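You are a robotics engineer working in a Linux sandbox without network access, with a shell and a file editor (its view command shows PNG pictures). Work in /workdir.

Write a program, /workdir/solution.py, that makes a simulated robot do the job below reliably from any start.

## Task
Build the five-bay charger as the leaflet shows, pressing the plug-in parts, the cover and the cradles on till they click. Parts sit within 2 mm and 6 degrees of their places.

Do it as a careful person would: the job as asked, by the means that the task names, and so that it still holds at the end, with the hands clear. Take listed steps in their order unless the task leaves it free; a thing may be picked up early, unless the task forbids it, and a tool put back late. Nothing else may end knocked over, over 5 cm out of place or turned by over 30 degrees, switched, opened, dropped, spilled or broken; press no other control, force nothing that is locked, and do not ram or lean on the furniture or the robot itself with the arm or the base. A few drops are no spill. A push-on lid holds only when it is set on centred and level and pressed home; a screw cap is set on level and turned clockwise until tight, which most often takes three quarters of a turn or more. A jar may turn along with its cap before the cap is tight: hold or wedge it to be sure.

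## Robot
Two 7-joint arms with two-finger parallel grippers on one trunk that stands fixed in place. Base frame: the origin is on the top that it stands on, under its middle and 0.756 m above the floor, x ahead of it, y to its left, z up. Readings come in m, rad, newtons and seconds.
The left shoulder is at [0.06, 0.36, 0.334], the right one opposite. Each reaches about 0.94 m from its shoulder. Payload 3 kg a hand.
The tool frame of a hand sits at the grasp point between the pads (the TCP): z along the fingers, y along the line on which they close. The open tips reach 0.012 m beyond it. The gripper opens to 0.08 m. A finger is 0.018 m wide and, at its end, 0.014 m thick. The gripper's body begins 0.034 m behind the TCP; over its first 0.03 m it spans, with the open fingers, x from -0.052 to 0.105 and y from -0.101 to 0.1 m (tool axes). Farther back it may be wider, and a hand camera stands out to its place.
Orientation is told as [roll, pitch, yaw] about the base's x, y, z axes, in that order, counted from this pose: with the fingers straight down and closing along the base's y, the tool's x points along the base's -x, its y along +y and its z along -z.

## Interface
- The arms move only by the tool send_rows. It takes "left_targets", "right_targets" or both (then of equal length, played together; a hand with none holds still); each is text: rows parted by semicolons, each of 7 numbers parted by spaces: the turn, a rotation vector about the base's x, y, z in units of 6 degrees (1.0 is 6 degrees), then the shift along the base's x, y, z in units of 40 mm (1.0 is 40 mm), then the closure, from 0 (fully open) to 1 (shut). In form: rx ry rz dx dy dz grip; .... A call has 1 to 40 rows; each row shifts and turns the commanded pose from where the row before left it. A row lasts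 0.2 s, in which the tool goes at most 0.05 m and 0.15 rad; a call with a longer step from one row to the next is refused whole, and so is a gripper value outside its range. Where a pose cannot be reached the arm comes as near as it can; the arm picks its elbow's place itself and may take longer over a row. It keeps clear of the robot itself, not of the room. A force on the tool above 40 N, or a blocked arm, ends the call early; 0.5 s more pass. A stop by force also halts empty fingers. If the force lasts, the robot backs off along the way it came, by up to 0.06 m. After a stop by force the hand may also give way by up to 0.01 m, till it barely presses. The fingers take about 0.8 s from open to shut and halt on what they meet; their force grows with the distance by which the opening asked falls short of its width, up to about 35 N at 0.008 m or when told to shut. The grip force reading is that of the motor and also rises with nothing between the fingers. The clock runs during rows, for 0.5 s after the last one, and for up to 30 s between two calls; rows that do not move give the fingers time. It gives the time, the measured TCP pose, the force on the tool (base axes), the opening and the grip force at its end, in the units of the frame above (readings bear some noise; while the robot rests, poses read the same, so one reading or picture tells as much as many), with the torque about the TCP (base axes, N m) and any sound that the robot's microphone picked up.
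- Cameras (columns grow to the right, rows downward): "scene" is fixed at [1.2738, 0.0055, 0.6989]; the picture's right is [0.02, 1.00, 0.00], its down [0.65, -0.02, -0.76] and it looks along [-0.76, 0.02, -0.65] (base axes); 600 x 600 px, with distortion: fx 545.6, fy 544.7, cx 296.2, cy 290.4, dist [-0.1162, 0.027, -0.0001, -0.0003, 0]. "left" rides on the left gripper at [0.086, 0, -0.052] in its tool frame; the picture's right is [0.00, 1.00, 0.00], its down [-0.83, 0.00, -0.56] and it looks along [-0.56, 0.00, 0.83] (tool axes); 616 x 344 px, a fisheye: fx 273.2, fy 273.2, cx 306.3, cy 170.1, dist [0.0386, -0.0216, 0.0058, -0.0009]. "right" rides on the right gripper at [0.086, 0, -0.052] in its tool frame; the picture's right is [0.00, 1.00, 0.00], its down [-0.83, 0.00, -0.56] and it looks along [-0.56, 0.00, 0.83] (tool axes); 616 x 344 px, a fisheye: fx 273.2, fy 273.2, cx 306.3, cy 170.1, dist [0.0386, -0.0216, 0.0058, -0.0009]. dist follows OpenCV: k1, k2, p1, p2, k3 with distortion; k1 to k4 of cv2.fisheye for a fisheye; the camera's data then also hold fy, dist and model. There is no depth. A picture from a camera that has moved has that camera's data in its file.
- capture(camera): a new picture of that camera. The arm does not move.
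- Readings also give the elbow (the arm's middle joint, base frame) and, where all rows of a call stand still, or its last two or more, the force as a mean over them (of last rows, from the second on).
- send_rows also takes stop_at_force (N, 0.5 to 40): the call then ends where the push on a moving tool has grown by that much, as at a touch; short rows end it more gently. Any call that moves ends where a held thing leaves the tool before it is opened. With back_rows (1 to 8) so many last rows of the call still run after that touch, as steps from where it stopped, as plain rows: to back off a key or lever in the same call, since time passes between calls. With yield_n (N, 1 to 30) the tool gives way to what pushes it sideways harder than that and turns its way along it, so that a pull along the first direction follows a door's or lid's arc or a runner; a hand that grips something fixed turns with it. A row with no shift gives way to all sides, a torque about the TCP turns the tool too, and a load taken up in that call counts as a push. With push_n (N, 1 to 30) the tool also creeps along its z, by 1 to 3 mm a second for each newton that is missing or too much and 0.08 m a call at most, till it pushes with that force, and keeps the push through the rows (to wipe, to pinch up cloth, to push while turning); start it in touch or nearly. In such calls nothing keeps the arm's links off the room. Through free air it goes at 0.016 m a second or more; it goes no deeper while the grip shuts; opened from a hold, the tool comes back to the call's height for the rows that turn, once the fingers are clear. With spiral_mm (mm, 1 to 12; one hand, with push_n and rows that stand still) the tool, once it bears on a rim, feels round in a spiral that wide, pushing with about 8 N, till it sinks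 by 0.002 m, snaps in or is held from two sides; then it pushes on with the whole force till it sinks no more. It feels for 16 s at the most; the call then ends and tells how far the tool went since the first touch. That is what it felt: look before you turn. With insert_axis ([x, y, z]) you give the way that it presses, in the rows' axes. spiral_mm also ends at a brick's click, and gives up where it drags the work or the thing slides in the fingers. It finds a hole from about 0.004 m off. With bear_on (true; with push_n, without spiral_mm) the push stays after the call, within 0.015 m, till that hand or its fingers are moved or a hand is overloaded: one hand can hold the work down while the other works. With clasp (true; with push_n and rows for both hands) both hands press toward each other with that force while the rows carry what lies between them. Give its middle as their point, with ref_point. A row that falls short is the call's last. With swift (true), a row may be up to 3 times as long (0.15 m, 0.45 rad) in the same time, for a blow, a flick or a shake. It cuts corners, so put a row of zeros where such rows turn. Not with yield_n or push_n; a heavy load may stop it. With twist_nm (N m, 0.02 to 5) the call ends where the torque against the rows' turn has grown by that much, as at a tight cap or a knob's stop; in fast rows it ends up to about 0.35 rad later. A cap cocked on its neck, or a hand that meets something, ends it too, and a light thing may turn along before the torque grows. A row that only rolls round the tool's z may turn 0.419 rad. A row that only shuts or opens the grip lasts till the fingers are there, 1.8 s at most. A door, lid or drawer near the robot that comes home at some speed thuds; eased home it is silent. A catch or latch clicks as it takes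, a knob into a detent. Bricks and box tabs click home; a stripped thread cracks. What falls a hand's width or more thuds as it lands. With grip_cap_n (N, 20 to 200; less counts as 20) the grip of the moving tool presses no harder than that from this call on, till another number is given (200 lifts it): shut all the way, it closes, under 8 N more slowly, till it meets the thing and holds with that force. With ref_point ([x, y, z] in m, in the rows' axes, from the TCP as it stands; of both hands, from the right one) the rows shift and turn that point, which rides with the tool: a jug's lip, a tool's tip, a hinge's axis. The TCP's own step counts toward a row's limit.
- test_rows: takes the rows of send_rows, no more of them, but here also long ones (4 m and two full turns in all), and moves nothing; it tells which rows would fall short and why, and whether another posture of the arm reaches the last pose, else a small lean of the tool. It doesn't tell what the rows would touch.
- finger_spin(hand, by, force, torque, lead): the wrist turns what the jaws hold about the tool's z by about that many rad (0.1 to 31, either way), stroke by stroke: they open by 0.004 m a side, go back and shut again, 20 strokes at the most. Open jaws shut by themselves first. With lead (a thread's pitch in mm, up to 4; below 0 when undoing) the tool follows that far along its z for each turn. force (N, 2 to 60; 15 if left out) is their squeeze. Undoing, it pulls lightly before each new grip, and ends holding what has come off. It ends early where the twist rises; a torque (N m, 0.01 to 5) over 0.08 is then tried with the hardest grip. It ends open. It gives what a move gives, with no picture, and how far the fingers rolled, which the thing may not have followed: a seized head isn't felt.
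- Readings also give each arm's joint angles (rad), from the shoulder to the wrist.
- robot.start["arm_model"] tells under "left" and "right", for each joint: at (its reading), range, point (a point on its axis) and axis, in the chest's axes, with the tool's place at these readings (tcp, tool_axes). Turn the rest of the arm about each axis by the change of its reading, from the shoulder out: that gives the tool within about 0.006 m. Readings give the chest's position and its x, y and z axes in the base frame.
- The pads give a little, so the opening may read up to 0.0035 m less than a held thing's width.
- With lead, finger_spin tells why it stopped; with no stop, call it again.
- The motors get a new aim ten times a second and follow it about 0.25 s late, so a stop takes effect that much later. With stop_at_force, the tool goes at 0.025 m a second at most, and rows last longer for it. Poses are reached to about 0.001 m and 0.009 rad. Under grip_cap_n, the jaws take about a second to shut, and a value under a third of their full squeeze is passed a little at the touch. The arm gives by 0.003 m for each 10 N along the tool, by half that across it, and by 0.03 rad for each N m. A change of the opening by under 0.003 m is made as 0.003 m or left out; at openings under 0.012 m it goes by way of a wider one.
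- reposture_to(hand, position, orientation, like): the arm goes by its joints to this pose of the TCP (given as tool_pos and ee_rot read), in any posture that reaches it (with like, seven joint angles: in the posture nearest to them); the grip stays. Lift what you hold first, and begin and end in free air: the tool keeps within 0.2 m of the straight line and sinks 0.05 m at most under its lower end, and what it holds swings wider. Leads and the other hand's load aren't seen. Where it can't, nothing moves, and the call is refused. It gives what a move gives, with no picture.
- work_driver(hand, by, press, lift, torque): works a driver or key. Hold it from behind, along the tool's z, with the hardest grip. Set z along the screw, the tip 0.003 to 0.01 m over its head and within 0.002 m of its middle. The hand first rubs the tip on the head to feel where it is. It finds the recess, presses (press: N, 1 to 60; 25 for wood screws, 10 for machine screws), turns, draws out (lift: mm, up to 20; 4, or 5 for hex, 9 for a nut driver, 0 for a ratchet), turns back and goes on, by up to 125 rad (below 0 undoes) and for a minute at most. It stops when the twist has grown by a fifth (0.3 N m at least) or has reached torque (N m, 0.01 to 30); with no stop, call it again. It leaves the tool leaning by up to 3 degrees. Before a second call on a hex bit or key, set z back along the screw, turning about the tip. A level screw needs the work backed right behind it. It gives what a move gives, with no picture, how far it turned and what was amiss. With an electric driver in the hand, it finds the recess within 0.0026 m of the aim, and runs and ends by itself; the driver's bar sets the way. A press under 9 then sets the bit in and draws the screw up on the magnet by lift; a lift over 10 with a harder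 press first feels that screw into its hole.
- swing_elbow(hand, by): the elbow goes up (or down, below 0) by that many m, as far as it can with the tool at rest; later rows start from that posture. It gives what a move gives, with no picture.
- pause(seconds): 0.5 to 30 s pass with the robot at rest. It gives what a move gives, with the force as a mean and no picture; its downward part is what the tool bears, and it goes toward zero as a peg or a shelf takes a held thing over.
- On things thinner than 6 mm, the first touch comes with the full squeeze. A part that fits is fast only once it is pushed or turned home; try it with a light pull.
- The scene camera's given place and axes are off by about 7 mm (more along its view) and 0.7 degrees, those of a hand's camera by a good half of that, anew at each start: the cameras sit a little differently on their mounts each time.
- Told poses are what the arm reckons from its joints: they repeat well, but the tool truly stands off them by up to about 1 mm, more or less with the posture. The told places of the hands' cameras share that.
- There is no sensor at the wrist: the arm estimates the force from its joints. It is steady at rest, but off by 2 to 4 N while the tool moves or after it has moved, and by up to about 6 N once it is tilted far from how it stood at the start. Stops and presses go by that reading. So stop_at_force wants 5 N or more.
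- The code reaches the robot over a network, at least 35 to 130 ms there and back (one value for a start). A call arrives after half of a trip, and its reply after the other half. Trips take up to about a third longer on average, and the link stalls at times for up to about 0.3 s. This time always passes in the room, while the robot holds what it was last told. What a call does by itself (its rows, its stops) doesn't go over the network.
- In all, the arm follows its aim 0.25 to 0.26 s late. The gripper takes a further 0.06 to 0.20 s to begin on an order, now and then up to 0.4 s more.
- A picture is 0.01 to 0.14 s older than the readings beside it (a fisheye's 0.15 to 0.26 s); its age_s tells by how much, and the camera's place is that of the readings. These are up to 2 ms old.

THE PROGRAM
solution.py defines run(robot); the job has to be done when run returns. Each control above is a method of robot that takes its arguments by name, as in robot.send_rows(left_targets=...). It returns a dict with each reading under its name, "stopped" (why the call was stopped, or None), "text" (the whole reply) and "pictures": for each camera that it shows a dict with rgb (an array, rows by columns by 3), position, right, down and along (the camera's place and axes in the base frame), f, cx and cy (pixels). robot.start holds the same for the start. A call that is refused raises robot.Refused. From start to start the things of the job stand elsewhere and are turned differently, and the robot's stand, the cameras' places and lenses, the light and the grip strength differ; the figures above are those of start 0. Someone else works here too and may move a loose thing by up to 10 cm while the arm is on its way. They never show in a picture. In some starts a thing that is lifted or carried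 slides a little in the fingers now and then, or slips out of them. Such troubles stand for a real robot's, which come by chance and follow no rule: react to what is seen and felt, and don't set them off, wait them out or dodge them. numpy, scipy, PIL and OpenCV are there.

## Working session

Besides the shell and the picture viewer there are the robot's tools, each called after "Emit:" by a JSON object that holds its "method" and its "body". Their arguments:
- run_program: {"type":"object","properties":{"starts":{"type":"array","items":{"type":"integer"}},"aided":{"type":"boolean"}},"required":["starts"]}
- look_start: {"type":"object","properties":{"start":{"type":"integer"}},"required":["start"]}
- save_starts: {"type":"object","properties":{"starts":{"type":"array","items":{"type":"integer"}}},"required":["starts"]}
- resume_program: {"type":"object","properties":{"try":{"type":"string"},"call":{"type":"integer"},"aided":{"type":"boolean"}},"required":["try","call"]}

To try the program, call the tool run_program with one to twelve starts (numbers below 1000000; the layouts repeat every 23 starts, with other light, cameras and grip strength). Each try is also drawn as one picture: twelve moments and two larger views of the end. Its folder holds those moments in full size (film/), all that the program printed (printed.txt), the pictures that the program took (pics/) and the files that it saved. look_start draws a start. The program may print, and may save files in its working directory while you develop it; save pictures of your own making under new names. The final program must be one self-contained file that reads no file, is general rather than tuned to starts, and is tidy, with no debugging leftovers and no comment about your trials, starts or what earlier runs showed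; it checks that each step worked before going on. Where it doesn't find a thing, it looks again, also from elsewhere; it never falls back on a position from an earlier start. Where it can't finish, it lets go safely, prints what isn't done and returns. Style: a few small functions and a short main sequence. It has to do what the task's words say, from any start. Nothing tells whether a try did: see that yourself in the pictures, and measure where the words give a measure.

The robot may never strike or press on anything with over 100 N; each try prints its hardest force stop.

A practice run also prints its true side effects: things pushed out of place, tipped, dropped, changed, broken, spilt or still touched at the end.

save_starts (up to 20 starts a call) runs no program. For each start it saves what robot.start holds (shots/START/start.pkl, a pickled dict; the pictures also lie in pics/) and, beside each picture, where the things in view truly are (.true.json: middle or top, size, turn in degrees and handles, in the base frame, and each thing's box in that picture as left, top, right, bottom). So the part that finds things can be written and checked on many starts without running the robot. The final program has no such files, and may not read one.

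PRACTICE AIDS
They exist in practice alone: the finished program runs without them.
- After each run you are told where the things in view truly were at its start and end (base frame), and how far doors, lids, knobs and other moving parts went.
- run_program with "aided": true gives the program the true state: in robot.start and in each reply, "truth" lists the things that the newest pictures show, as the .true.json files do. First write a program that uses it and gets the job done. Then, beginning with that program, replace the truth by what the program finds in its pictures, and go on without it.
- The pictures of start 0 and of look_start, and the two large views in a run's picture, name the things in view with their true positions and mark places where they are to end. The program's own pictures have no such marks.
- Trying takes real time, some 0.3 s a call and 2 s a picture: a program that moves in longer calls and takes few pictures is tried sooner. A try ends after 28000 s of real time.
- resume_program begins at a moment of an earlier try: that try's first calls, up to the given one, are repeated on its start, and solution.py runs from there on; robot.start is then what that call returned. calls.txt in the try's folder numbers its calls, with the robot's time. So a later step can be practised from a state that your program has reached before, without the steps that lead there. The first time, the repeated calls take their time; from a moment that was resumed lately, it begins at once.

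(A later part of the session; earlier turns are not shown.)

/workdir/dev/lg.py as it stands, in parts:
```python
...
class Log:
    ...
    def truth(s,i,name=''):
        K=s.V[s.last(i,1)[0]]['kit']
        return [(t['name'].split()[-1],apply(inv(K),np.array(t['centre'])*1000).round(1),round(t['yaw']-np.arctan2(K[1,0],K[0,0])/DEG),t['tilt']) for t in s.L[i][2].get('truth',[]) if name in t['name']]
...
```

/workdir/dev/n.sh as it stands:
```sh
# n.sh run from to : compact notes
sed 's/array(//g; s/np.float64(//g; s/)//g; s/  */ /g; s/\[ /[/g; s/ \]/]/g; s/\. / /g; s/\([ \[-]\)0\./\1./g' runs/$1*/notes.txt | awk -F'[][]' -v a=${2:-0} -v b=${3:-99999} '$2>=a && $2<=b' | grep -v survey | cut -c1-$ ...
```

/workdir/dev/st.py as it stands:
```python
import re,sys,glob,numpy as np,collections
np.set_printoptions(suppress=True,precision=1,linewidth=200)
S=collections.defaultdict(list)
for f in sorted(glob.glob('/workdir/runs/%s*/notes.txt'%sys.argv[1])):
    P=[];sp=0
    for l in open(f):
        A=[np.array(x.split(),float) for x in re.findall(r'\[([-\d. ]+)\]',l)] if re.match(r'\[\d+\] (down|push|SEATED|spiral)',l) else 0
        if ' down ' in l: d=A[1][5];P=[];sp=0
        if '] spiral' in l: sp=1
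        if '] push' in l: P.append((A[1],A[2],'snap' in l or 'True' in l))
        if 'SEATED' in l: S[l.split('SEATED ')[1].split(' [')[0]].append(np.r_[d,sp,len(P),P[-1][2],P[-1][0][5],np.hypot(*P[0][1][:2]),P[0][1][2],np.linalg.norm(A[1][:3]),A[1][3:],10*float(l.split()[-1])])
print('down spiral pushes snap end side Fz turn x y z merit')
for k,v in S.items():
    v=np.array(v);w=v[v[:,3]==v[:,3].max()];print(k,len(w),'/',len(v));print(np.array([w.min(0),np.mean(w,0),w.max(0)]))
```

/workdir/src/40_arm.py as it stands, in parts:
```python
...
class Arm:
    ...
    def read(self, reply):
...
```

Emit:
{"method": "run_program", "body": {"starts": [0,17], "aided": true}}

```text
start 0: the program ran to its end; ended at 1232 s after 795 calls; force stops 0; side effects: none; picture: runs/013_start0/film.png
truly, at the start (base frame, m): power inlet middle [0.228, -0.022, 0.011], turned 155.0 degrees; ballast bar middle [0.312, 0.048, 0.008], turned -1.0 degrees; ballast bar middle [0.676, 0.345, 0.008], turned -75.0 degrees; charger circuit board middle [0.537, 0.138, 0.016], turned 37.0 degrees; contact block middle [0.832, 0.179, 0.009], turned -141.0 degrees; contact block middle [0.869, 0.152, 0.0], turned -91.0 degrees; contact block middle [0.712, 0.047, 0.0], turned 149.0 degrees; contact block middle [0.708, 0.167, 0.009], turned 66.0 degrees; contact block middle [0.817, 0.095, 0.0], turned 101.0 degrees; controller module middle [0.749, 0.071, 0.001], turned 38.0 degrees; charger cover middle [0.487, 0.205, 0.017], turned 37.0 degrees; charger cradle middle [0.473, -0.043, 0.018], turned 26.0 degrees; charger cradle middle [0.407, -0.103, 0.018], turned 37.0 degrees; charger cradle middle [0.391, -0.194, 0.013], turned -53.0 degrees; charger cradle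 middle [0.314, -0.089, 0.018], turned 24.0 degrees; charger cradle middle [0.381, -0.01, 0.018], turned 66.0 degrees
truly, at the end (base frame, m): power inlet middle [0.688, 0.136, 0.016], turned 37.0 degrees; contact block middle [0.587, 0.068, 0.032], turned 37.0 degrees; contact block middle [0.551, 0.041, 0.032], turned 37.0 degrees; contact block middle [0.514, 0.013, 0.032], turned -143.0 degrees; charger cover middle [0.592, 0.064, 0.029], turned 37.0 degrees; charger cradle middle [0.665, 0.119, 0.049], turned 37.0 degrees; charger cradle middle [0.592, 0.064, 0.049], turned 36.0 degrees; charger cradle middle [0.555, 0.036, 0.049], turned 37.0 degrees; charger cradle middle [0.629, 0.091, 0.049], turned 37.0 degrees; charger cradle middle [0.518, 0.009, 0.049], turned 38.0 degrees
A controller module has clicked in, but may not sit straight.
The charger is built.

start 17: the program ran to its end; ended at 1627 s after 916 calls; force stops 0; side effects: none; picture: runs/013_start17/film.png
truly, at the start (base frame, m): power inlet middle [0.309, -0.255, 0.007], turned 29.0 degrees; ballast bar middle [0.306, -0.012, 0.005], turned -146.0 degrees; ballast bar middle [0.687, 0.12, 0.005], turned -86.0 degrees; charger circuit board middle [0.492, -0.037, 0.012], turned 14.0 degrees; contact block middle [0.669, -0.152, 0.006], turned -139.0 degrees; contact block middle [0.731, 0.032, 0.006], turned 55.0 degrees; contact block middle [0.863, 0.041, -0.003], turned -13.0 degrees; contact block middle [0.68, -0.014, 0.006], turned -166.0 degrees; contact block middle [0.649, -0.046, 0.006], turned -30.0 degrees; controller module middle [0.807, 0.097, 0.007], turned 130.0 degrees; charger cover middle [0.471, 0.045, 0.013], turned 14.0 degrees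; charger cradle middle [0.345, -0.193, 0.014], turned 14.0 degrees; charger cradle middle [0.276, -0.182, 0.014], turned -111.0 degrees; charger cradle middle [0.213, -0.226, 0.014], turned 14.0 degrees; charger cradle middle [0.607, -0.19, 0.012], turned 142.0 degrees; charger cradle middle [0.171, -0.076, 0.014], turned -114.0 degrees
truly, at the end (base frame, m): power inlet middle [0.632, -0.097, 0.012], turned 14.0 degrees; contact block middle [0.513, -0.12, 0.028], turned 14.0 degrees; contact block middle [0.469, -0.131, 0.028], turned 14.0 degrees; contact block middle [0.424, -0.142, 0.028], turned -166.0 degrees; charger cover middle [0.515, -0.126, 0.026], turned 14.0 degrees; charger cradle middle [0.559, -0.115, 0.045], turned 14.0 degrees; charger cradle middle [0.515, -0.126, 0.045], turned 14.0 degrees; charger cradle middle [0.47, -0.137, 0.045], turned 14.0 degrees; charger cradle middle [0.604, -0.104, 0.045], turned 14.0 degrees; charger cradle middle [0.426, -0.149, 0.045], turned 14.0 degrees
Setback: the fingers met something beside the contact block.
Setback: the fingers met something beside the contact block.
Setback: the fingers missed the contact block.
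Setback: the fingers met something beside the contact block.
Setback: the fingers met something beside the contact block.
Setback: the fingers met something beside the contact block.
Setback: the fingers missed the contact block.
Setback: the fingers missed the contact block.
The charger is built.
```

```bash
cd /workdir; python3 dev/st.py 013; bash dev/n.sh 013_start0 0 9999 200 | grep -n -i "SEATED\|TROUBLE\|time"; bash dev/n.sh 013_start17 0 9999 200 | grep -i "SEATED\|TROUBLE\|time\|plan"
```

```text
down spiral pushes snap end side Fz turn x y z merit
power inlet 2 / 2
[[ 0.1  0.   1.   0.   0.1  0.6  9.1  1.6 -0.  -0.4 -0.1  6.3]
 [ 0.2  0.   1.   0.   0.1  2.   9.8  1.7  0.  -0.3 -0.1  6.6]
 [ 0.3  0.   1.   0.   0.2  3.4 10.5  1.8  0.  -0.2 -0.1  6.9]]
ballast bar 4 / 4
[[ 0.   0.   1.   0.   0.   1.6  8.2  0.1 -0.2 -0.4  0.5  6.8]
 [ 0.4  0.   1.   0.   0.3  3.1  8.8  0.3  0.  -0.2  0.5  7.4]
 [ 0.8  0.   1.   0.   0.7  5.1  9.8  1.1  0.3  0.1  0.6  7.9]]
circuit board 2 / 2
[[ 0.2  0.   1.   0.   0.2  1.3  9.5  0.1 -0.1 -0.4 -0.1  6.9]
 [ 0.2  0.   1.   0.   0.2  1.3 10.4  0.2  0.2 -0.1  0.   6.9]
 [ 0.3  0.   1.   0.   0.2  1.4 11.3  0.4  0.5  0.1  0.1  6.9]]
controller module 4 / 4
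[[ 3.5  0.   1.   1.  -3.5  1.1 30.3  1.5 -0.9  0.1  0.4  4.2]
 [ 4.4  0.8  1.8  1.  -1.1  1.3 30.6  6.9 -0.6  1.8  2.7  4.8]
 [ 4.7  1.   3.   1.   0.7  1.8 31.5 11.2 -0.1  3.5  4.6  5.5]]
contact block 11 / 11
[[ 1.2  0.   1.   1.  -2.6  1.3 30.2  0.2 -0.3 -0.  -0.1  3.9]
 [ 2.2  0.2  1.1  1.  -1.   2.7 31.4  1.4  0.   0.3  0.3  6.2]
 [ 4.9  1.   2.   1.   0.3  5.8 33.   9.2  0.5  2.3  0.5  7. ]]
cover 2 / 2
[[ 1.3  0.   1.   1.  -0.1  0.9 28.7  0.3 -0.3 -0.6  0.2  5.4]
 [ 1.4  0.   1.   1.  -0.1  2.5 29.6  1.5  0.  -0.1  0.4  5.7]
 [ 1.5  0.   1.   1.  -0.   4.  30.6  2.7  0.4  0.3  0.6  5.9]]
cradle 10 / 10
[[ 0.5  0.   1.   1.   0.1  1.  29.2  0.4 -1.1 -0.2  0.6  6.2]
 [ 3.5  0.6  1.   1.   0.6  4.2 31.2  0.7 -0.1 -0.1  0.9  7.2]
 [ 5.3  1.   1.   1.   1.4 13.2 34.1  1.   0.2  0.   1.4  7.8]]
13:[90] SEATED power inlet [-.05 1.77 -.17 -.03 -.44 -.06] .69
24:[119] SEATED ballast bar [-.06 .07 -.06 -.11 -.38 .45] .79
35:[148] SEATED ballast bar [-.04 .01 .1 .28 -.36 .51] .79
50:[179] SEATED circuit board [.03 .06 .04 -.1 -.37 -.09] .69
67:[213] SEATED controller module [-10.61 -2.83 2.22 -.87 3.53 4.56] .5
72:[229] SEATED controller module [7.38 1.22 1.36 -.88 2.06 2.99] .44
77:[245] SEATED controller module [6.88 1.68 -.88 -.37 1.62 2.73] .42
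109:[313] SEATED contact block [.19 -0 -.31 .01 .04 .29] .7
132:[367] SEATED contact block [.56 -.54 .1 .08 .21 .14] .68
162:[442] SEATED contact block [-.33 .31 -.07 .02 .06 .41] .65
183:[498] SEATED contact block [-.74 -.06 .23 -.27 .06 .49] .66
217:[580] SEATED contact block [-9 -1.6 -1.09 .5 2.26 -.13] .39
222:[596] SEATED contact block [-.07 .15 -.22 -.03 .04 .26] .66
238:[629] SEATED cover [.06 -.21 .17 .36 .29 .16] .59
253:[659] SEATED cradle [.2 -.94 .34 .19 -.08 .91] .78
276:[697] SEATED cradle [.38 .29 .79 -.26 -.18 .65] .75
295:[731] SEATED cradle [.62 .37 -.44 -.04 -.09 .83] .72
309:[762] SEATED cradle [-.34 -.15 .33 -.12 -.1 .71] .77
324:[794] SEATED cradle [-.69 -.33 -.16 -1.07 -.15 .59] .75
325:[795] time 1599.57 288.11
[66] plan 7.05 right 14.0 [1.5 0 -11.] twist 0 tilt [20, 20, 20] [120.9 0 5.] [0 0 1.]
[96] SEATED power inlet [.09 1.49 .53 .04 -.24 -.08] .63
[102] plan 5.93 right 16.0 [0 0 -12.] twist 0 tilt [1, 0, 0] [50 0 2.5] [0 0 1.]
[135] SEATED ballast bar [1.04 .21 -.05 -.19 -.05 .55] .68
[141] plan 6.47 right 16.0 [0 0 -12.] twist 0 tilt [0, 0, 0] [-50 0 2.5] [0 0 1.]
[169] SEATED ballast bar [-.02 -.09 -.04 .2 .09 .54] .68
[175] plan 4.26 right 14.6 [0 0 -10.] twist 0 tilt [1, 0, 0] [0 0 13.] [0 0 1.]
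[201] SEATED circuit board [.35 .02 -.02 .53 .09 .1] .69
[207] plan 6.43 left 22.0 [0 0 -7.] twist 0 tilt [10, 10, 10] [-23 -11 21.6] [0 0 1.]
[230] SEATED controller module [.36 1.37 -.58 -.11 .14 .43] .55
[236] plan 17.52 right 14.0 [6.5 0 -16.] twist 0 tilt [30, 60, 50] [238 -14.48 8.95] [-0 .17 .98]
[260] plan 4.39 right 12.0 [0 0 -10.] twist 0 tilt [0, 0, 0] [92 6 21.6] [0 0 1.]
[282] SEATED contact block [.65 .49 .61 .19 .1 .25] .58
[288] plan 18.55 right 14.0 [6.5 0 -9.] twist 0 tilt [0, 0, 0] [203.08 185.33 6.] [0 1 .]
[309] plan 13.12 right 14.0 [3 0 -14.] twist 0 tilt [30, 60, 50] [238 -14.48 8.95] [-0 .17 .98]
[332] plan 4.39 right 12.0 [0 0 -10.] twist 0 tilt [0, 0, 0] [46 6 21.6] [0 0 1.]
[356] SEATED contact block [.42 -.91 .84 .1 .13 .18] .59
[362] plan 8.09 right 14.0 [3 0 -14.] twist 0 tilt [50, 40, 40] [-92 6 21.6] [0 0 1.]
[386] SEATED contact block [-.09 -.12 .33 -.21 -.04 .17] .65
[392] plan 17.62 right 14.0 [0 0 -9.] twist 0 tilt [0, 0, 0] [205.33 143.07 6.] [0 1 .]
[414] plan 13.01 right 14.0 [3 0 -14.] twist 0 tilt [30, 60, 50] [180 44.48 8.95] [0 .17 .98]
[438] plan 4.39 right 12.0 [0 0 -10.] twist 0 tilt [0, 0, 0] [0 6 21.6] [0 0 1.]
[462] SEATED contact block [.42 -.19 -.12 .01 .18 .51] .62
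[468] plan 26.2 left 24.3 [4.5 0 -10.] twist 0 tilt [30, 30, 30] [200 146.15 6.] [0 1 .]
[472] TROUBLE the fingers met something beside the contact block
[481] plan 27.18 left 24.3 [4.5 0 -10.] twist 0 tilt [30, 30, 30] [200 146.15 6.] [0 1 .]
[485] TROUBLE the fingers met something beside the contact block
[494] plan 28.59 left 24.3 [4.5 0 -10.] twist 0 tilt [30, 30, 20] [205.07 143.53 6.95] [.17 .98 .]
[499] TROUBLE the fingers missed the contact block
[544] plan 28.47 left 24.3 [4.5 0 -10.] twist 0 tilt [30, 30, 20] [205.07 143.53 6.95] [.17 .98 .]
[548] TROUBLE the fingers met something beside the contact block
[557] plan 31.46 left 24.3 [4.5 0 -10.] twist 0 tilt [30, 30, 30] [196.92 145.33 6.] [0 1 .]
[561] TROUBLE the fingers met something beside the contact block
[570] plan 29.57 left 24.3 [4.5 0 -10.] twist 0 tilt [30, 30, 20] [205.07 143.53 6.95] [.17 .98 .]
[574] TROUBLE the fingers met something beside the contact block
[583] plan 28.98 left 24.3 [4.5 0 -10.] twist 0 tilt [30, 30, 20] [205.07 143.53 6.95] [.17 .98 .]
[588] TROUBLE the fingers missed the contact block
[633] plan 30.76 left 24.3 [4.5 0 -10.] twist 0 tilt [30, 30, 30] [196.92 145.33 6.] [0 1 .]
[638] TROUBLE the fingers missed the contact block
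[647] plan 31.1 left 24.3 [4.5 0 -10.] twist 0 tilt [40, 40, 40] [196.92 145.33 6.] [0 1 .]
[670] plan 14.07 right 14.0 [0 0 -15.] twist 0 tilt [40, 50, 40] [238 -14.48 8.95] [0 .17 .98]
[693] plan 4.39 right 12.0 [0 0 -10.] twist 0 tilt [0, 0, 0] [-46 6 21.6] [0 0 1.]
[718] SEATED contact block [-.02 -.16 .17 .04 .03 .35] .66
[724] plan 4.32 right 58.0 [0 0 -7.] twist 0 tilt [0, 0, 0] [0 0 20.] [0 0 1.]
[754] SEATED cover [-2.69 -.08 .06 -.28 -.56 .6] .54
[760] plan 4.62 right 48.0 [0 0 -8.] twist 0 tilt [23, 0, 0] [92 0 36.] [0 0 1.]
[786] SEATED cradle [-.12 -.66 .23 .12 -.03 1.22] .73
[792] plan 5.21 right 48.0 [0 0 -11.] twist 0 tilt [20, 20, 20] [46 0 36.] [0 0 1.]
[817] SEATED cradle [-.66 .04 -.02 .24 .01 .82] .72
[823] plan 6.14 right 48.0 [0 0 -11.] twist 0 tilt [20, 20, 20] [0 0 36.] [0 0 1.]
[849] SEATED cradle [-.35 -.12 -.08 .08 -.03 1.12] .63
[855] plan 7.02 left 48.0 [0 0 -11.] twist 0 tilt [20, 20, 20] [-46 0 36.] [0 0 1.]
[883] SEATED cradle [-.23 -.35 .02 -.09 -.03 .84] .73
[889] plan 7.25 right 48.0 [0 0 -11.] twist 0 tilt [20, 20, 20] [-92 0 36.] [0 0 1.]
[915] SEATED cradle [-.37 -.39 .33 -.28 .02 1.39] .62
[916] time 1909.96 458.32
```

```bash
cd /workdir; bash dev/n.sh 013_start0 180 250 260; bash dev/n.sh 013_start0 499 600 260; python3 - <<'E'
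exec(open('dev/lg.py').read())
L=Log('013_start0')
for i in L.V:
    if 180<i<262 or i in (313,312): print(i,L.truth(i,'module'))
E
```

```text
[185] inspect controller module [130.01 -86.66 -2.08] 16 ([129.9, -86.9, -2.3], .7
[185] plan 4.92 left 22.0 [0 0 -8.] twist 0 tilt [1, 0, 0] [-23 -11 21.6] [0 0 1.]
[190] last look [-.19 -.06 -.1 -.14 0 -.07] .55 .7 83
[192] gripped 22.0 21.1 [.28 .5 .35] [-1 .4 -.2]
[197] load [0 -0 -0 .12 -.06 .16] .34 21.1 !!T[.4 -2.4 2.1] 1
[197] line [-.01 -.24 -.11 .52 -1.43 -9.78] .65
[199] load [-.02 -.01 .01 -1.05 .01 -1.46] .65 21.1 T[.2 -1.3 .4] -0
[199] line [.41 .19 .44 .61 .97 -2.05] .64
[201] load [-.02 -.01 .01 .01 .02 .] .63 21.1 T[-.2 -1.1 .2] 1
[201] line [-.34 .11 -.19 -.57 -.01 .53] .63
[202] TEXT ["stopped in row 11 (left hand: the force on the tool changed by as much as was asked; the commanded pose now lies on the row's line, as far along as the tool got"] {'stopped': "stopped in row 11 (left hand: the force on the tool changed by as much 
[202] down [.33 .03 .13 1.09 .07 4.68] [-.3 -.7 .2] 
[203] TEXT ['the left tool went since the first touch: [-.003, .0014, -.0005]', 'stopped in row 12 (left hand: it sank and bears again, or is held from two sides; the commanded pose is now the measured one'] {'stopped': 'stopped in row 12 (left hand: it sank a
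[203] spiral [-.24 -1.11 .31 -1.81 1.37 3.78] [.4 1.7 -.2]
[204] TEXT ['heard: snap'] {'stopped': None, 'heard': 'snap'}
[204] push [-.84 -1.84 .21 -2.01 .87 -3.52] [0 -1.1 30.3] True [-.21 .13 -1.]
[213] SEATED controller module [-10.61 -2.83 2.22 -.87 3.53 4.56] .5
[213] plan 4.45 left 22.0 [0 0 -8.] twist 0 tilt [3, 10, 10] [-23 -11 21.6] [0 0 1.]
[216] last look [.01 -.15 -.12 -.46 -.06 .15] .51 1.0 73
[218] gripped 22.0 21.1 [-.78 .27 -.41] [-.5 -.3 -.7]
[220] push [8.16 5.06 -.28 -.31 -.43 .68] [-1.5 1.6 30.2] True [-.21 .13 -1.]
[229] SEATED controller module [7.38 1.22 1.36 -.88 2.06 2.99] .44
[229] plan 4.55 left 22.0 [0 0 -8.] twist 0 tilt [7, 0, 0] [-23 -11 21.6] [0 0 1.]
[232] last look [-.18 -.19 -.22 .17 .25 -.42] .71 1.0 83
[234] gripped 22.0 21.1 [.13 -.21 .86] [.2 -2.9 -.2]
[236] push [-.17 -.84 -.27 -.11 -.03 -.32] [-.8 1.4 30.3] True [-.21 .13 -1.]
[245] SEATED controller module [6.88 1.68 -.88 -.37 1.62 2.73] .42
[245] plan 4.98 left 22.0 [0 0 -8.] twist 0 tilt [7, 0, 0] [-23 -11 21.6] [0 0 1.]
[248] last look [-.01 -.16 -.11 -.43 .2 -.48] .7 1.0 83
[250] gripped 22.0 21.1 [.09 -.82 .12] [-.9 .6 -2.5]
[504] inspect contact block [275.15 -94.29 -2.94] 16 ([275.6, -93.7, -2.9], .74
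[504] plan 22.96 left 14.0 [12 0 -9.] twist 0 tilt [20, 20, 20] [196.92 185.33 6.] [0 1 .]
[507] last look [.24 -.1 -.35 -.4 -.75 -.08] .69 .74 128
[509] gripped 14.0 12.9 [.28 .1 -.86] [.8 -.3 .2]
[514] load [-.01 -0 -0 -.25 -.16 -.43] .61 12.9 T[-0 -.2 -.6] 0
[514] line [.03 .26 -.14 -.46 .06 -12.73] .88
[516] load [.01 -0 -.06 .01 .06 .01] .57 12.9 T[.7 -.3 .2] -0
[516] line [.06 -.53 -.13 .19 .27 .16] .0
[517] set [-.28 .29 .2 -.03 .13 .95] [.4 -.4 1.3]
[526] inspect contact block [200.05 180.13 6.94] 16 ([199.8, 179.7, 6.], .69
[526] plan 12.72 left 14.0 [3 0 -14.] twist 0 tilt [50, 40, 30] [238 -15.52 8.95] [0 .17 .98]
[531] last look [-.02 .06 .17 1.3 .14 .1] .65 .69 92
[533] gripped 14.0 12.6 [-.44 -.06 -.14] [.4 -.5 -1.1]
[539] load [-.02 -0 .02 .21 -.17 .29] .46 12.6 T[-.3 -.6 -.2] 0
[539] line [.15 .17 -.1 .91 1.11 -11.07] .8
[541] load [-0 -0 .01 .05 -.07 .06] .45 12.6 T[-0 -.1 .4] 0
[541] line [.04 .2 -.13 -.25 -.52 -.26] .79
[542] set [.15 -.08 .1 -.47 .04 .16] [-.7 -.1 -.3]
[553] inspect contact block [237.68 -16.28 15.19] 16 ([238 , -15.2, 14.1], .73
[553] plan 4.39 left 12.0 [0 0 -10.] twist 0 tilt [0, 0, 0] [-46 6 21.6] [0 0 1.]
[556] last look [.01 .01 .01 -.01 .17 -.02] .65 .73 111
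[558] gripped 12.0 11.1 [-.62 -.58 .39] [0 -1.2 -1.3]
[563] load [0 0 -.01 -.34 .11 -.51] .57 11.1 T[-.5 -.1 1.1] -0
[563] line [.14 -.26 -.02 .26 1.37 -11.8] .66
[565] load [-.04 -0 0 -.03 -.03 -.05] .61 11.1 T[-.4 -.1 .7] 1
[565] line [-.37 .2 -.01 -1.3 .1 -.16] .69
[567] load [-.03 -0 0 -.01 -.02 -.02] .59 11.1 T[-.1 -.4 .7] 1
[567] line [.26 .21 -0 .6 .07 .03] .68
[569] load [-.02 -0 -0 .01 .01 .01] .6 11.1 T[-.1 -.3 .6] -0
[569] line [0 -.19 -.04 .58 .24 -.1] .69
[570] down [-.04 .06 .04 .31 -.51 1.6] [-2.7 1.8 5.] 
[571] TEXT ['heard: snap'] {'stopped': None, 'heard': 'snap'}
[571] push [-.52 -.65 .04 .71 -.91 -.8] [-4 1 31.4] True [-.21 .14 -1.]
[580] SEATED contact block [-9 -1.6 -1.09 .5 2.26 -.13] .39
[580] plan 4.76 left 14.0 [1.5 0 -10.] twist 0 tilt [9, 0, 0] [-46 6 21.6] [0 0 1.]
[583] last look [-.09 .03 .03 -.75 -.52 .59] .38 1.0 118
[585] gripped 14.0 12.9 [.3 -.33 .28] [-.9 0 -1.3]
[587] push [.39 -1.27 -89.96 .61 1.19 -2.6] [-3.4 .1 31.9] True [-.21 .14 -1.]
[596] SEATED contact block [-.07 .15 -.22 -.03 .04 .26] .66
181 [('module', array([129.6, -87.6,  -2.1]), 1, 0)]
183 [('module', array([130.1, -87.6,  -2.4]), 1, 0)]
185 [('module', array([130.1, -88.1,  -2.5]), 1, 0)]
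190 [('module', array([129.9, -88.2,  -2.5]), 1, 0)]
197 [('module', array([-22.9, -12.6,  45.1]), 0, 1)]
199 [('module', array([-22.9, -13.3,  33.5]), -1, 0)]
201 [('module', array([-22.8, -12.5,  32. ]), 0, 1)]
209 [('module', array([-25. ,  -5.4,  28.3]), 0, 12)]
211 [('module', array([-24.7,  -6.6,  28.7]), 0, 12)]
213 [('module', array([-24.7,  -7.1,  28.5]), 0, 12)]
216 [('module', array([-24.9,  -7.2,  28.8]), 0, 12)]
225 [('module', array([-24. ,  -9.6,  24.7]), 1, 8)]
227 [('module', array([-24.2,  -9.7,  24.6]), 1, 8)]
229 [('module', array([-24.2,  -8.9,  24.6]), 1, 8)]
232 [('module', array([-24. , -10. ,  24.5]), 1, 8)]
241 [('module', array([-23.7, -10.3,  24.6]), -1, 8)]
243 [('module', array([-23.5, -10.3,  24.8]), -1, 8)]
245 [('module', array([-24. , -10.3,  24.7]), -1, 8)]
248 [('module', array([-23.6, -10.7,  24.7]), -1, 8)]
257 [('module', array([-24.3,  -9.8,  24.3]), 0, 8)]
259 [('module', array([-24.1,  -9.1,  24.7]), 0, 8)]
261 [('module', array([-24.5,  -8.6,  24.7]), 0, 8)]
313 [('module', array([-22.4, -11.2,  23.2]), -2, 0)]
```

```bash
cd /workdir; python3 - <<'E'
exec(open('dev/lg.py').read())
L=Log('013_start0')
for i in L.V:
    if 196<i<314 and i%2 : print(i,L.truth(i,'module'),L.truth(i,'board'))
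for i in range(200,208):
    n,k,r=L.L[i];print(i,n,{a:(b[:60] if isinstance(b,str) else b) for a,b in k.items()},r.get('left_tool_pos'),r.get('left_ft_force'),r.get('left_opening'))
for i in (569,576,578,580,583,592,596): print(i,[t for t in L.truth(i,'block') if abs(t[1][0]+46)<9],L.truth(i,'board'))
E
```

```text
197 [('module', array([-22.9, -12.6,  45.1]), 0, 1)] [('board', array([-0.1, -2.2, 19.1]), 0, 0)]
199 [('module', array([-22.9, -13.3,  33.5]), -1, 0)] [('board', array([-0.3, -1.4, 17.5]), 0, 0)]
201 [('module', array([-22.8, -12.5,  32. ]), 0, 1)] [('board', array([-0.8, -1.4, 18. ]), 0, 0)]
209 [('module', array([-25. ,  -5.4,  28.3]), 0, 12)] [('board', array([-2. ,  3.7, 20.3]), -1, 11)]
211 [('module', array([-24.7,  -6.6,  28.7]), 0, 12)] [('board', array([-1.8,  2.5, 20.7]), -1, 11)]
213 [('module', array([-24.7,  -7.1,  28.5]), 0, 12)] [('board', array([-1.7,  2. , 20.5]), -1, 11)]
225 [('module', array([-24. ,  -9.6,  24.7]), 1, 8)] [('board', array([-0.9,  3.1, 20.7]), 2, 8)]
227 [('module', array([-24.2,  -9.7,  24.6]), 1, 8)] [('board', array([-1. ,  3. , 20.6]), 2, 8)]
229 [('module', array([-24.2,  -8.9,  24.6]), 1, 8)] [('board', array([-1.1,  3.8, 20.6]), 2, 8)]
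241 [('module', array([-23.7, -10.3,  24.6]), -1, 8)] [('board', array([-1.3,  3. , 20.6]), 2, 8)]
243 [('module', array([-23.5, -10.3,  24.8]), -1, 8)] [('board', array([-1.2,  3.1, 20.8]), 2, 8)]
245 [('module', array([-24. , -10.3,  24.7]), -1, 8)] [('board', array([-1.7,  3.1, 20.7]), 2, 8)]
257 [('module', array([-24.3,  -9.8,  24.3]), 0, 8)] [('board', array([-1.8,  2.1, 20.3]), 2, 8)]
259 [('module', array([-24.1,  -9.1,  24.7]), 0, 8)] [('board', array([-1.6,  2.8, 20.7]), 2, 8)]
261 [('module', array([-24.5,  -8.6,  24.7]), 0, 8)] [('board', array([-1.9,  3.2, 20.7]), 2, 8)]
271 [('module', array([-24.7,  -8.8,  24. ]), 0, 8)] [('board', array([-2.1,  3.1, 20. ]), 2, 8)]
273 [('module', array([-24.6,  -8.9,  23.9]), 0, 8)] [('board', array([-2.1,  3.1, 19.9]), 2, 8)]
279 [('module', array([-23.9,  -9.3,  24.5]), 0, 8)] [('board', array([-1.3,  2.7, 20.5]), 2, 8)]
281 [('module', array([-23.9,  -9.4,  24.6]), 0, 8)] [('board', array([-1.4,  2.5, 20.6]), 2, 8)]
283 [('module', array([-23.9,  -8.7,  24.3]), 0, 8)] [('board', array([-1.4,  3.2, 20.3]), 2, 8)]
295 [('module', array([-24.3,  -8.2,  24.4]), 0, 8)] [('board', array([-1.8,  3.7, 20.4]), 2, 8)]
297 [('module', array([-24.3,  -8.4,  24.2]), 0, 8)] [('board', array([-1.7,  3.5, 20.2]), 2, 8)]
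299 [('module', array([-23.9,  -9. ,  24.5]), 0, 8)] [('board', array([-2.1,  3.5, 20.5]), 2, 8)]
301 [('module', array([-24. ,  -9.1,  24.6]), 0, 8)] [('board', array([-1.7,  4.2, 20.6]), 2, 8)]
309 [('module', array([-22.4, -10.3,  23.5]), -2, 0)] [('board', array([-0.5,  0.7, 17.5]), -1, 0)]
311 [('module', array([-22.3, -11.2,  23.4]), -2, 0)] [('board', array([-0.3, -0.2, 17.4]), -1, 0)]
313 [('module', array([-22.4, -11.2,  23.2]), -2, 0)] [('board', array([-0.4, -0.2, 17.2]), -1, 0)]
200 send_rows {'left_targets': '0.03590 0.06574 0.07364 -0.00103 0.02802 -0.05103 1.00000', 'stop_at_force': 8} [0.5811, 0.0411, 0.0449] [-1.6, 0.0, -0.4] 0.0211
201 capture {'camera': 'left'} None None None
202 send_rows {'left_targets': '0.00000 0.00000 0.00000 0.00000 0.00000 -0.01974 1.00000;0.0', 'stop_at_force': 10} [0.5817, 0.0409, 0.0411] [-0.3, -0.7, 0.2] 0.0211
203 send_rows {'left_targets': '0.00000 0.00000 0.00000 0.00000 0.00000 0.00000 1.00000;0.00', 'push_n': 12, 'insert_axis': [-0.0, -0.0, -0.9999999999989999], 'spiral_mm': 3} [0.5788, 0.0422, 0.0402] [0.4, 1.7, -0.2] 0.0211
204 send_rows {'left_targets': '0.00000 0.00000 0.00000 0.00000 0.00000 0.00000 1.00000;0.00', 'push_n': 30, 'insert_axis': [-0.2068171102231875, 0.12668943259238435, -0.9701425001443909]} [0.5786, 0.0417, 0.0329] [0.0, -1.1, 30.3] 0.0211
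205 send_rows {'left_targets': '0.00000 0.00000 0.00000 0.00000 0.00000 0.00000 0.67500'} [0.5786, 0.0418, 0.0326] [1.2, 0.5, -1.4] 0.0263
206 send_rows {'left_targets': '0.00000 0.00000 0.00000 -0.00196 -0.00147 0.17498 0.67500;0.'} [0.573, 0.045, 0.0502] [-1.4, 0.0, -1.7] 0.0263
207 reposture_to {'hand': 'left', 'position': [0.6370178404302291, 0.05756687732061292, 0.08428968911766924], 'orientation': [0.0, 0.0, -0.9291964286039444], 'like': [0.48279451165806303, 0.6473247463826596, 0.00010363531986259979, 1.8085066743810825, -1.186404855019175e-06, 0.685923272941117, -0.4464274487889235]} [0.637, 0.0576, 0.084] [-1.4, 0.9, -0.1] 0.0263
569 [('block', array([-46.7,   5.6,  37.4]), 0, 0)] [('board', array([-0.9, -0. , 17.4]), 0, 0)]
576 [('block', array([-47. ,   8.3,  30.5]), 0, 9)] [('board', array([-0.9, -0.2, 20.5]), 0, 9)]
578 [('block', array([-46.6,   8.5,  30.8]), 1, 9)] [('board', array([-0.3,  0.5, 20.8]), 1, 9)]
580 [('block', array([-46.9,   8.4,  30.4]), 1, 9)] [('board', array([-0.6,  0.4, 20.4]), 1, 9)]
583 [('block', array([-46.9,   8.8,  30.3]), 1, 9)] [('board', array([-0.7,  0.8, 20.3]), 1, 9)]
592 [('block', array([-45.9,   5.1,  28.6]), 0, 0)] [('board', array([-0.1, -0.2, 17.6]), 0, 0)]
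596 [('block', array([-46.4,   5.7,  28.6]), 0, 0)] [('board', array([-0.6,  0.3, 17.6]), 0, 0)]
```

```bash
cd /workdir; cat > dev/pu.py <<'E'
exec(open('/workdir/dev/lg.py').read())
for run in sys.argv[1:]:
  L=Log(run)
  for i,(n,k,r) in enumerate(L.L):
    if 'push_n' in k and 'push_n' not in L.L[i+1][1]:
        h='left' if 'left_targets' in k else 'right';P=lambda j:np.array(L.L[j][2][h+'_tool_pos'])*1000
        try:
            rows=np.array([x.split() for x in L.L[i+2][1][h+'_targets'].split(';')],float)[:,3:6].sum(0)*40
            print(i,k['push_n'],np.round(k['insert_axis'],2),'push',P(i)-P(i-1),'open',P(i+1)-P(i),'lift-cmd',P(i+2)-P(i+1)-rows,np.array(L.L[i+1][2][h+'_ft_force']),round(r['clock']-L.L[i-1][2]['clock'],1))
        except KeyError: pass
E
python3 dev/pu.py 013_start0; python3 - <<'E'
exec(open('dev/lg.py').read())
L=Log('013_start0')
for i in (204,205,206): print(L.L[i][1],'\n',[l for l in L.L[i][2]['text'].split('\n') if not l.startswith(('right','chest'))])
E
```

```text
81 10 [-0. -0. -1.] push [ 0.9 -0.3  0. ] open [-0.2 -0.1  0. ] lift-cmd [-1.5  0.7 -4.9] [-1.5 -0.3  0.5] 3.0
110 10 [-0. -0. -1.] push [ 0.3 -0.1  0. ] open [0. 0. 0.] lift-cmd [-0.04  0.16 -3.9 ] [-0.9  0.9  0.7] 3.0
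139 10 [-0. -0. -1.] push [ 0.2 -0.1 -0.1] open [-0.1  0.1  0. ] lift-cmd [-0.1 -0.1 -4.4] [-0.3  0.5 -1.5] 2.9
170 10 [-0. -0. -1.] push [ 0.5 -0.5 -0.1] open [-0.3  0.  -0.1] lift-cmd [-0.6  0.3 -3.5] [ 0.6 -0.5  2.4] 3.0
204 30 [-0.21  0.13 -0.97] push [-0.2 -0.5 -7.3] open [ 0.   0.1 -0.3] lift-cmd [ -5.21   3.49 -17.4 ] [ 1.2  0.5 -1.4] 3.0
220 30 [-0.21  0.13 -0.97] push [-0.1 -0.4 -4.4] open [0.1 0.1 0.2] lift-cmd [ -4.84   2.47 -15.7 ] [-0.5  1.5  1.2] 2.9
236 30 [-0.21  0.13 -0.97] push [ 1.  -1.2 -4.7] open [-0.3  0.1  0.3] lift-cmd [ -4.9    3.95 -17.9 ] [-1.5  0.5 -2.1] 2.9
252 30 [-0.21  0.13 -0.97] push [ 1. -1. -5.] open [-0.3  0.1  0.4] lift-cmd [ -5.85   3.79 -19.3 ] [-0.3  1.1 -0.8] 3.0
304 30 [-0.19  0.15 -0.97] push [ 0.1 -0.7 -3.5] open [ 0.  -0.1  0.5] lift-cmd [ -3.9   3.6 -14.9] [-0.5 -0.8 -1.7] 2.9
358 30 [-0.22  0.1  -0.97] push [-0.1 -0.5 -2.8] open [ 0.1 -0.2  0.4] lift-cmd [ -4.31   3.74 -16.5 ] [-0.8 -0.7 -0.4] 3.0
433 30 [-0.23  0.09 -0.97] push [ 0.4  0.  -2.3] open [-0.2  0.1  0.2] lift-cmd [ -4.4    1.06 -17.6 ] [ 0.9 -2.2 -2.7] 2.9
489 30 [-0.21  0.12 -0.97] push [ 0.5 -0.1 -2.2] open [-0.3  0.1  0. ] lift-cmd [ -3.75   2.72 -16.99] [-0.5 -1.2 -1.3] 2.9
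571 30 [-0.2   0.13 -0.97] push [ 0.4 -0.4 -2.4] open [0.  0.  0.2] lift-cmd [ -4.41   2.91 -17.5 ] [-0.5  1.  -0.4] 3.0
587 30 [-0.2   0.13 -0.97] push [-0.3  0.6 -6.1] open [-0.2  0.2  0.2] lift-cmd [ -4.5    2.55 -16.8 ] [-1.4 -1.2 -3.1] 3.0
620 30 [-0.21  0.12 -0.97] push [ 0.   0.3 -1.6] open [-0.4 -0.1  0.1] lift-cmd [ -3.65   2.   -16.4 ] [-0.6 -0.6 -0.4] 3.0
650 30 [-0.23  0.09 -0.97] push [ 0.4 -0.3 -2.2] open [0.1 0.  0.1] lift-cmd [ -5.82   2.86 -17.69] [-0.9 -0.4  1.6] 2.9
688 30 [-0.19  0.15 -0.97] push [ 0.4 -0.2 -2.1] open [-0.1  0.   0.2] lift-cmd [ -4.31   3.55 -17.2 ] [-0.9  0.1 -1.8] 2.9
722 30 [-0.21  0.12 -0.97] push [ 0.5  0.1 -1.7] open [0.2 0.3 0.1] lift-cmd [ -5.16   2.05 -17.  ] [ 0.2  0.7 -1.7] 3.1
753 30 [-0.22  0.1  -0.97] push [ 0.3 -0.2 -0.4] open [ 0.   0.3 -0.5] lift-cmd [ -4.59   2.02 -17.9 ] [0.  0.4 0. ] 2.9
785 30 [-0.2   0.13 -0.97] push [ 0.   0.2 -1.5] open [-0.4  0.4  0.1] lift-cmd [ -3.27   2.05 -15.4 ] [ 0.8  1.9 -0.8] 2.9
{'left_targets': '0.00000 0.00000 0.00000 0.00000 0.00000 0.00000 1.00000;0.00000 0.00000 0.00000 0.00000 0.00000 0.00000 1.00000;0.00000 0.00000 0.00000 0.00000 0.00000 0.00000 1.00000;0.00000 0.00000 0.00000 0.00000 0.00000 0.00000 1.00000;0.00000 0.00000 0.00000 0.00000 0.00000 0.00000 1.00000;0.00000 0.00000 0.00000 0.00000 0.00000 0.00000 1.00000;0.00000 0.00000 0.00000 0.00000 0.00000 0.00000 1.00000;0.00000 0.00000 0.00000 0.00000 0.00000 0.00000 1.00000;0.00000 0.00000 0.00000 0.00000 0.00000 0.00000 1.00000;0.00000 0.00000 0.00000 0.00000 0.00000 0.00000 1.00000;0.00000 0.00000 0.00000 0.00000 0.00000 0.00000 1.00000;0.00000 0.00000 0.00000 0.00000 0.00000 0.00000 1.00000', 'push_n': 30, 'insert_axis': [-0.2068171102231875, 0.12668943259238435, -0.9701425001443909]} 
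 ['clock: 313.6', 'left_tool_pos: [0.5786, 0.0417, 0.0329]', 'left_ee_rot: [0.016, -0.032, -0.927]', 'left_ft_force: [0.0, -1.1, 30.3]', 'left_mean force: [-1.24, 0.32, 25.11]', 'left_wrist_torque: [0.0, 0.03, 0.18]', 'left_opening: 0.0211', 'left_grasp_force: 34.7', 'left_joint angles: [0.548, 0.654, 0.002, 1.99, -0.009, 0.464, -0.37]', 'left_elbow: [0.2799, 0.2261, 0.5349]', "left joints allow a turn about the tool's z of: [3.84, -3.142]", 'heard: snap']
{'left_targets': '0.00000 0.00000 0.00000 0.00000 0.00000 0.00000 0.67500'} 
 ['clock: 315.2', 'left_tool_pos: [0.5786, 0.0418, 0.0326]', 'left_ee_rot: [0.014, -0.03, -0.927]', 'left_ft_force: [1.2, 0.5, -1.4]', 'left_mean force: [0.98, 0.86, -0.79]', 'left_wrist_torque: [-0.12, -0.07, 0.05]', 'left_opening: 0.0263', 'left_grasp_force: 0.0', 'left_joint angles: [0.546, 0.653, 0.003, 1.99, -0.009, 0.464, -0.368]', 'left_elbow: [0.2799, 0.2261, 0.5349]', "left joints allow a turn about the tool's z of: [3.84, -2.967]"]
{'left_targets': '0.00000 0.00000 0.00000 -0.00196 -0.00147 0.17498 0.67500;0.00000 0.00000 0.00000 -0.00196 -0.00147 0.17498 0.67500;0.00000 0.00000 0.00000 -0.00196 -0.00147 0.17498 0.67500;0.00000 0.00000 0.00000 -0.00196 -0.00147 0.17498 0.67500;0.00000 0.00000 0.00000 -0.00196 -0.00147 0.17498 0.67500'} 
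 ['clock: 316.7', 'left_tool_pos: [0.573, 0.045, 0.0502]', 'left_ee_rot: [0.012, -0.017, -0.927]', 'left_ft_force: [-1.4, 0.0, -1.7]', 'left_wrist_torque: [-0.04, -0.25, 0.12]', 'left_opening: 0.0263', 'left_grasp_force: 0.1', 'left_joint angles: [0.548, 0.602, 0.003, 2.018, -0.014, 0.499, -0.363]', 'left_elbow: [0.271, 0.2308, 0.5482]', "left joints allow a turn about the tool's z of: [3.84, -3.142]"]
```

```bash
cd /workdir
cat > solution.py <<'E'
import numpy as np
def run(robot):
    r=robot.start;P=lambda r:np.array(r['left_tool_pos'])*1000;p0=P(r);rot=r['left_ee_rot']
    def S(tag,row,n=1,**k):
        r=robot.send_rows(left_targets=';'.join([row]*n),**k);print(tag,(P(r)-p0).round(1),r['left_ft_force'],r['clock'],r['stopped'] or '');return r
    def R(tag,r,dz=0):
        r=robot.reposture_to(hand='left',position=list(np.array(r['left_tool_pos'])+(0,0,dz)),orientation=r['left_ee_rot'],like=r['left_joint angles']);print(tag,(P(r)-p0).round(1),r['left_ft_force'],r['clock'],r['stopped'] or '');return r
    ax=[-.2,.13,-.97];Z='0 0 0 0 0 0 1';O='0 0 0 0 0 0 .7';U='0 0 0 0 0 .175 .7'
    R('r0',r)
    r=S('push',Z,12,push_n=30,insert_axis=ax);r=robot.pause(seconds=1);print('pause',(P(r)-p0).round(1),r['left_ft_force'])
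    S('still',Z,5)
    S('tiny','0 0 0 0 0 .001 1',5)
    r=S('ease',Z,8,push_n=1,insert_axis=ax);S('open',O);S('lift',U,5)
    R('back',robot.start);S('shut',Z)
    r=S('push',Z,12,push_n=30,insert_axis=ax);R('reset',r);S('open',O);S('lift',U,5)
    R('back',robot.start);S('shut',Z)
    r=S('push',Z,12,push_n=30,insert_axis=ax);r=S('open',O);R('rlift',r,.035)
    R('back',robot.start);S('shut',Z)
    r=S('push',Z,12,push_n=30,insert_axis=ax);r=S('push2',Z,12,push_n=30,insert_axis=ax);r=S('open',O);R('reset',r);S('lift',U,5)
E
```

```text
(no output)
```

Emit:
{"method": "resume_program", "body": {"try": "013_start0", "call": 80}}

```text
start 0: the program ran to its end; ended at 173 s after 26 calls; force stops 0; side effects: none; picture: runs/014_start0/film.png
truly, at the start (base frame, m): power inlet middle [0.228, -0.022, 0.011], turned 155.0 degrees; ballast bar middle [0.312, 0.048, 0.008], turned -1.0 degrees; ballast bar middle [0.676, 0.345, 0.008], turned -75.0 degrees; charger circuit board middle [0.537, 0.138, 0.016], turned 37.0 degrees; contact block middle [0.832, 0.179, 0.009], turned -141.0 degrees; contact block middle [0.869, 0.152, 0.0], turned -91.0 degrees; contact block middle [0.712, 0.047, 0.0], turned 149.0 degrees; contact block middle [0.708, 0.167, 0.009], turned 66.0 degrees; contact block middle [0.817, 0.095, 0.0], turned 101.0 degrees; controller module middle [0.749, 0.071, 0.001], turned 38.0 degrees; charger cover middle [0.487, 0.205, 0.017], turned 37.0 degrees; charger cradle middle [0.473, -0.043, 0.018], turned 26.0 degrees; charger cradle middle [0.407, -0.103, 0.018], turned 37.0 degrees; charger cradle middle [0.391, -0.194, 0.013], turned -53.0 degrees; charger cradle middle [0.314, -0.089, 0.018], turned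 24.0 degrees; charger cradle middle [0.381, -0.01, 0.018], turned 66.0 degrees
truly, at the end (base frame, m): power inlet middle [0.691, 0.135, 0.016], turned 36.0 degrees; ballast bar middle [0.312, 0.048, 0.008], turned -1.0 degrees; ballast bar middle [0.676, 0.345, 0.008], turned -75.0 degrees; charger circuit board middle [0.537, 0.138, 0.016], turned 37.0 degrees; contact block middle [0.832, 0.179, 0.009], turned -141.0 degrees; contact block middle [0.869, 0.152, 0.0], turned -91.0 degrees; contact block middle [0.712, 0.047, 0.0], turned 149.0 degrees; contact block middle [0.708, 0.167, 0.009], turned 66.0 degrees; contact block middle [0.817, 0.095, 0.0], turned 101.0 degrees; controller module middle [0.749, 0.071, 0.001], turned 38.0 degrees; charger cover middle [0.487, 0.205, 0.017], turned 37.0 degrees; charger cradle middle [0.473, -0.043, 0.018], turned 26.0 degrees; charger cradle middle [0.407, -0.103, 0.018], turned 37.0 degrees; charger cradle middle [0.391, -0.194, 0.013], turned -53.0 degrees; charger cradle middle [0.314, -0.089, 0.018], turned 24.0 degrees; charger cradle middle [0.381, -0.01, 0.018], turned 66.0 degrees
r0 [0. 0. 0.] [-1.0, 0.2, 0.2] 132.8 
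push [ 1.2  0.  -0.5] [-3.7, 0.4, 30.4] 135.7 
pause [ 1.4  0.  -0.5] [-3.0, 0.3, 30.3]
still [ 1.4  0.  -0.5] [-2.9, 0.3, 30.3] 139.0 
tiny [ 1.5  0.  -0.5] [-2.9, 0.4, 30.2] 140.6 
ease [ 0.1  0.3 -0.2] [-2.6, 0.7, 0.6] 142.7 
open [ 0.1  0.3 -0.3] [-2.9, 0.6, 0.0] 143.6 
lift [-0.4  0.2 34.7] [-0.3, -1.0, -0.7] 145.2 
back [-0.1  0.   0.8] [-0.5, 0.0, -0.7] 146.0 
shut [-0.4  0.1  0.4] [-0.7, 0.4, -0.6] 147.2 
push [0.8 0.2 0. ] [-8.3, 2.3, 33.5] 150.1 
reset [0.9 0.  0.3] [-0.6, 0.5, -0.3] 150.9 
open [0.9 0.1 0.2] [-0.5, 0.5, -0.9] 152.1 
lift [ 0.6  0.5 35.4] [0.7, 0.2, 0.3] 153.6 
back [-0.2  0.4 -0.7] [-0.5, 1.1, -0.5] 154.6 
shut [-0.1  0.3 -0.4] [-0.5, 1.2, -0.3] 155.6 
push [ 0.3  0.3 -0.7] [-9.2, 4.5, 34.5] 158.5 
open [ 0.5 -0.1 -0.8] [-0.1, -0.4, 1.5] 160.3 
rlift [ 0.   0.7 34.3] [0.1, 0.6, -1.5] 161.2 
back [ 0.1 -0.2  0.8] [-1.6, -0.4, 0.4] 162.0 
shut [ 0.2 -0.2  0.3] [-1.0, 0.2, 0.8] 163.2 
push [ 0.9  0.1 -0.1] [-5.9, 1.0, 32.2] 166.1 
push2 [ 1.1  0.2 -0.1] [-4.4, 2.1, 32.0] 169.1 
open [1.  0.2 0. ] [0.4, 0.8, 0.1] 170.9 
reset [1.1 0.2 0.1] [0.3, 0.7, 0.1] 171.7 
lift [ 0.6  0.4 34.7] [-0.1, 0.0, -0.8] 173.3
```

```bash
cd /workdir; for r in 013_start0 013_start17; do echo $r; bash dev/n.sh $r 180 9999 150 | grep -v "TEXT\|inspect\|last look" | grep -B3 -A2 "spiral" | grep -v "^--"; done
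```

```text
013_start0
[201] load [-.02 -.01 .01 .01 .02 .] .63 21.1 T[-.2 -1.1 .2] 1
[201] line [-.34 .11 -.19 -.57 -.01 .53] .63
[202] down [.33 .03 .13 1.09 .07 4.68] [-.3 -.7 .2] 
[203] spiral [-.24 -1.11 .31 -1.81 1.37 3.78] [.4 1.7 -.2]
[204] push [-.84 -1.84 .21 -2.01 .87 -3.52] [0 -1.1 30.3] True [-.21 .13 -1.]
[213] SEATED controller module [-10.61 -2.83 2.22 -.87 3.53 4.56] .5
[301] load [-0 0 -0 .01 -.02 .] .57 12.6 T[-.1 -0 .7] 2
[301] line [-.2 .18 -.13 .03 -.61 -.08] .16
[302] down [.04 .09 .31 .24 -.38 4.94] [.6 -2.4 1.7] 
[303] spiral [.39 .29 -.41 2.14 -.08 1.34] [.1 -.4 -.6]
[304] push [.54 .29 -.32 2.24 -.78 -2.16] [-2.1 1.9 33.] True [-.2 .15 -1.]
[313] SEATED contact block [.19 -0 -.31 .01 .04 .29] .7
[647] load [.01 -.01 .01 0 -.01 -.01] .7 47.4 T[.2 .1 .1] -0
[647] line [.29 -.12 .12 .23 -.13 -.4] .38
[648] down [-.31 -.08 -.12 -.26 -.75 4.69] [.2 .3 -.7] 
[649] spiral [-.92 -.89 .05 -1.46 .45 2.79] [1.3 -1.4 -.2]
[650] push [-.9 -1.38 .16 -1.06 .15 .59] [1.6 -1.4 29.2] True [-.23 .09 -1.]
[659] SEATED cradle [.2 -.94 .34 .19 -.08 .91] .78
[685] load [.02 -.02 -.01 .02 -.02 .] .62 37.0 T[-0 -.6 .8] -0
[685] line [-.02 -.15 .05 -.21 .34 .54] .53
[686] down [-.05 .29 -.05 .59 -.44 4.76] [-.9 -.1 -2.2] 
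[687] spiral [-.04 -.2 1.15 -1.11 .36 2.46] [-.6 -.4 -2.4]
[688] push [-.61 -.78 1.15 -.71 .16 .36] [-3.3 2.1 30.8] True [-.2 .15 -1.]
[697] SEATED cradle [.38 .29 .79 -.26 -.18 .65] .75
[719] load [.03 .02 -.01 -.01 -0 .01] .63 37.0 T[-.6 -.6 -.4] -0
[719] line [-.17 .08 .05 -.21 -.32 -.78] .53
[720] down [.19 .04 -.05 .21 .03 5.28] [1.4 .8 -.1] 
[721] spiral [.2 -.66 -.28 -.69 -.37 3.08] [.6 1.5 1.3]
[722] push [-.28 -1.16 -.22 -.19 -.27 1.38] [-1.4 2.7 30.9] True [-.22 .12 -1.]
[731] SEATED cradle [.62 .37 -.44 -.04 -.09 .83] .72
[782] load [-.02 .05 -.01 -.03 -.02 .01] .68 47.4 T[.1 .1 .1] -0
[782] line [-.11 .09 -.15 .2 .08 -.63] .71
[783] down [-.08 -.1 .03 .08 -.63 4.63] [-.6 -.3 .9] 
[784] spiral [.29 -.68 -.25 -.92 -1.13 1.93] [-.2 1.7 1.2]
[785] push [-.21 -1.27 -.15 -.92 -.93 .43] [-1.1 4 32.] True [-.21 .14 -1.]
[794] SEATED cradle [-.69 -.33 -.16 -1.07 -.15 .59] .75
013_start17
[706] load [-.01 -0 -0 -.03 -.04 -.05] .63 11.1 T[.9 -.4 .4] -0
[706] line [-.04 -.02 .03 .35 .24 1.01] .64
[707] down [.03 .03 -.03 .52 .18 4.79] [1.2 .6 1.] 
[708] spiral [.03 .03 -.03 .32 .38 .79] [.5 .6 2.5]
[709] push [.31 -.61 -.03 .62 .58 .29] [-1.5 -.1 31.] True [-.22 -.12 -1.]
[718] SEATED contact block [-.02 -.16 .17 .04 .03 .35] .66
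[837] load [.02 -.02 -.05 .03 0 -.01] .57 47.4 T[.6 -.7 .6] 1
[837] line [-.25 .16 .01 .18 -.45 .71] .73
[838] down [.26 -.04 .04 -.5 -.08 4.68] [1.6 0 -1.4] 
[839] spiral [.57 -.85 -.09 -2 -1.28 2.58] [3.1 .5 -.6]
[840] push [.34 -1.5 -.34 -1.7 -.78 .68] [5.9 .9 30.3] True [-.22 -.11 -1.]
[849] SEATED cradle [-.35 -.12 -.08 .08 -.03 1.12] .63
[869] load [0 .03 -0 .02 .02 .03] .53 47.5 T[-.5 .3 -.2] -0
[869] line [0 -.02 -.3 .16 -.16 .38] .33
[870] down [-.24 -.16 .11 .11 -1.16 4.82] [-2.6 -2.4 .1] 
[871] spiral [.29 .8 .12 1.61 -2.26 2.12] [-4.6 .7 1.8]
[872] push [-.26 .37 .07 1.51 -1.86 .52] [-12.5 4.2 34.1] True [-.16 .19 -1.]
[883] SEATED cradle [-.23 -.35 .02 -.09 -.03 .84] .73
```

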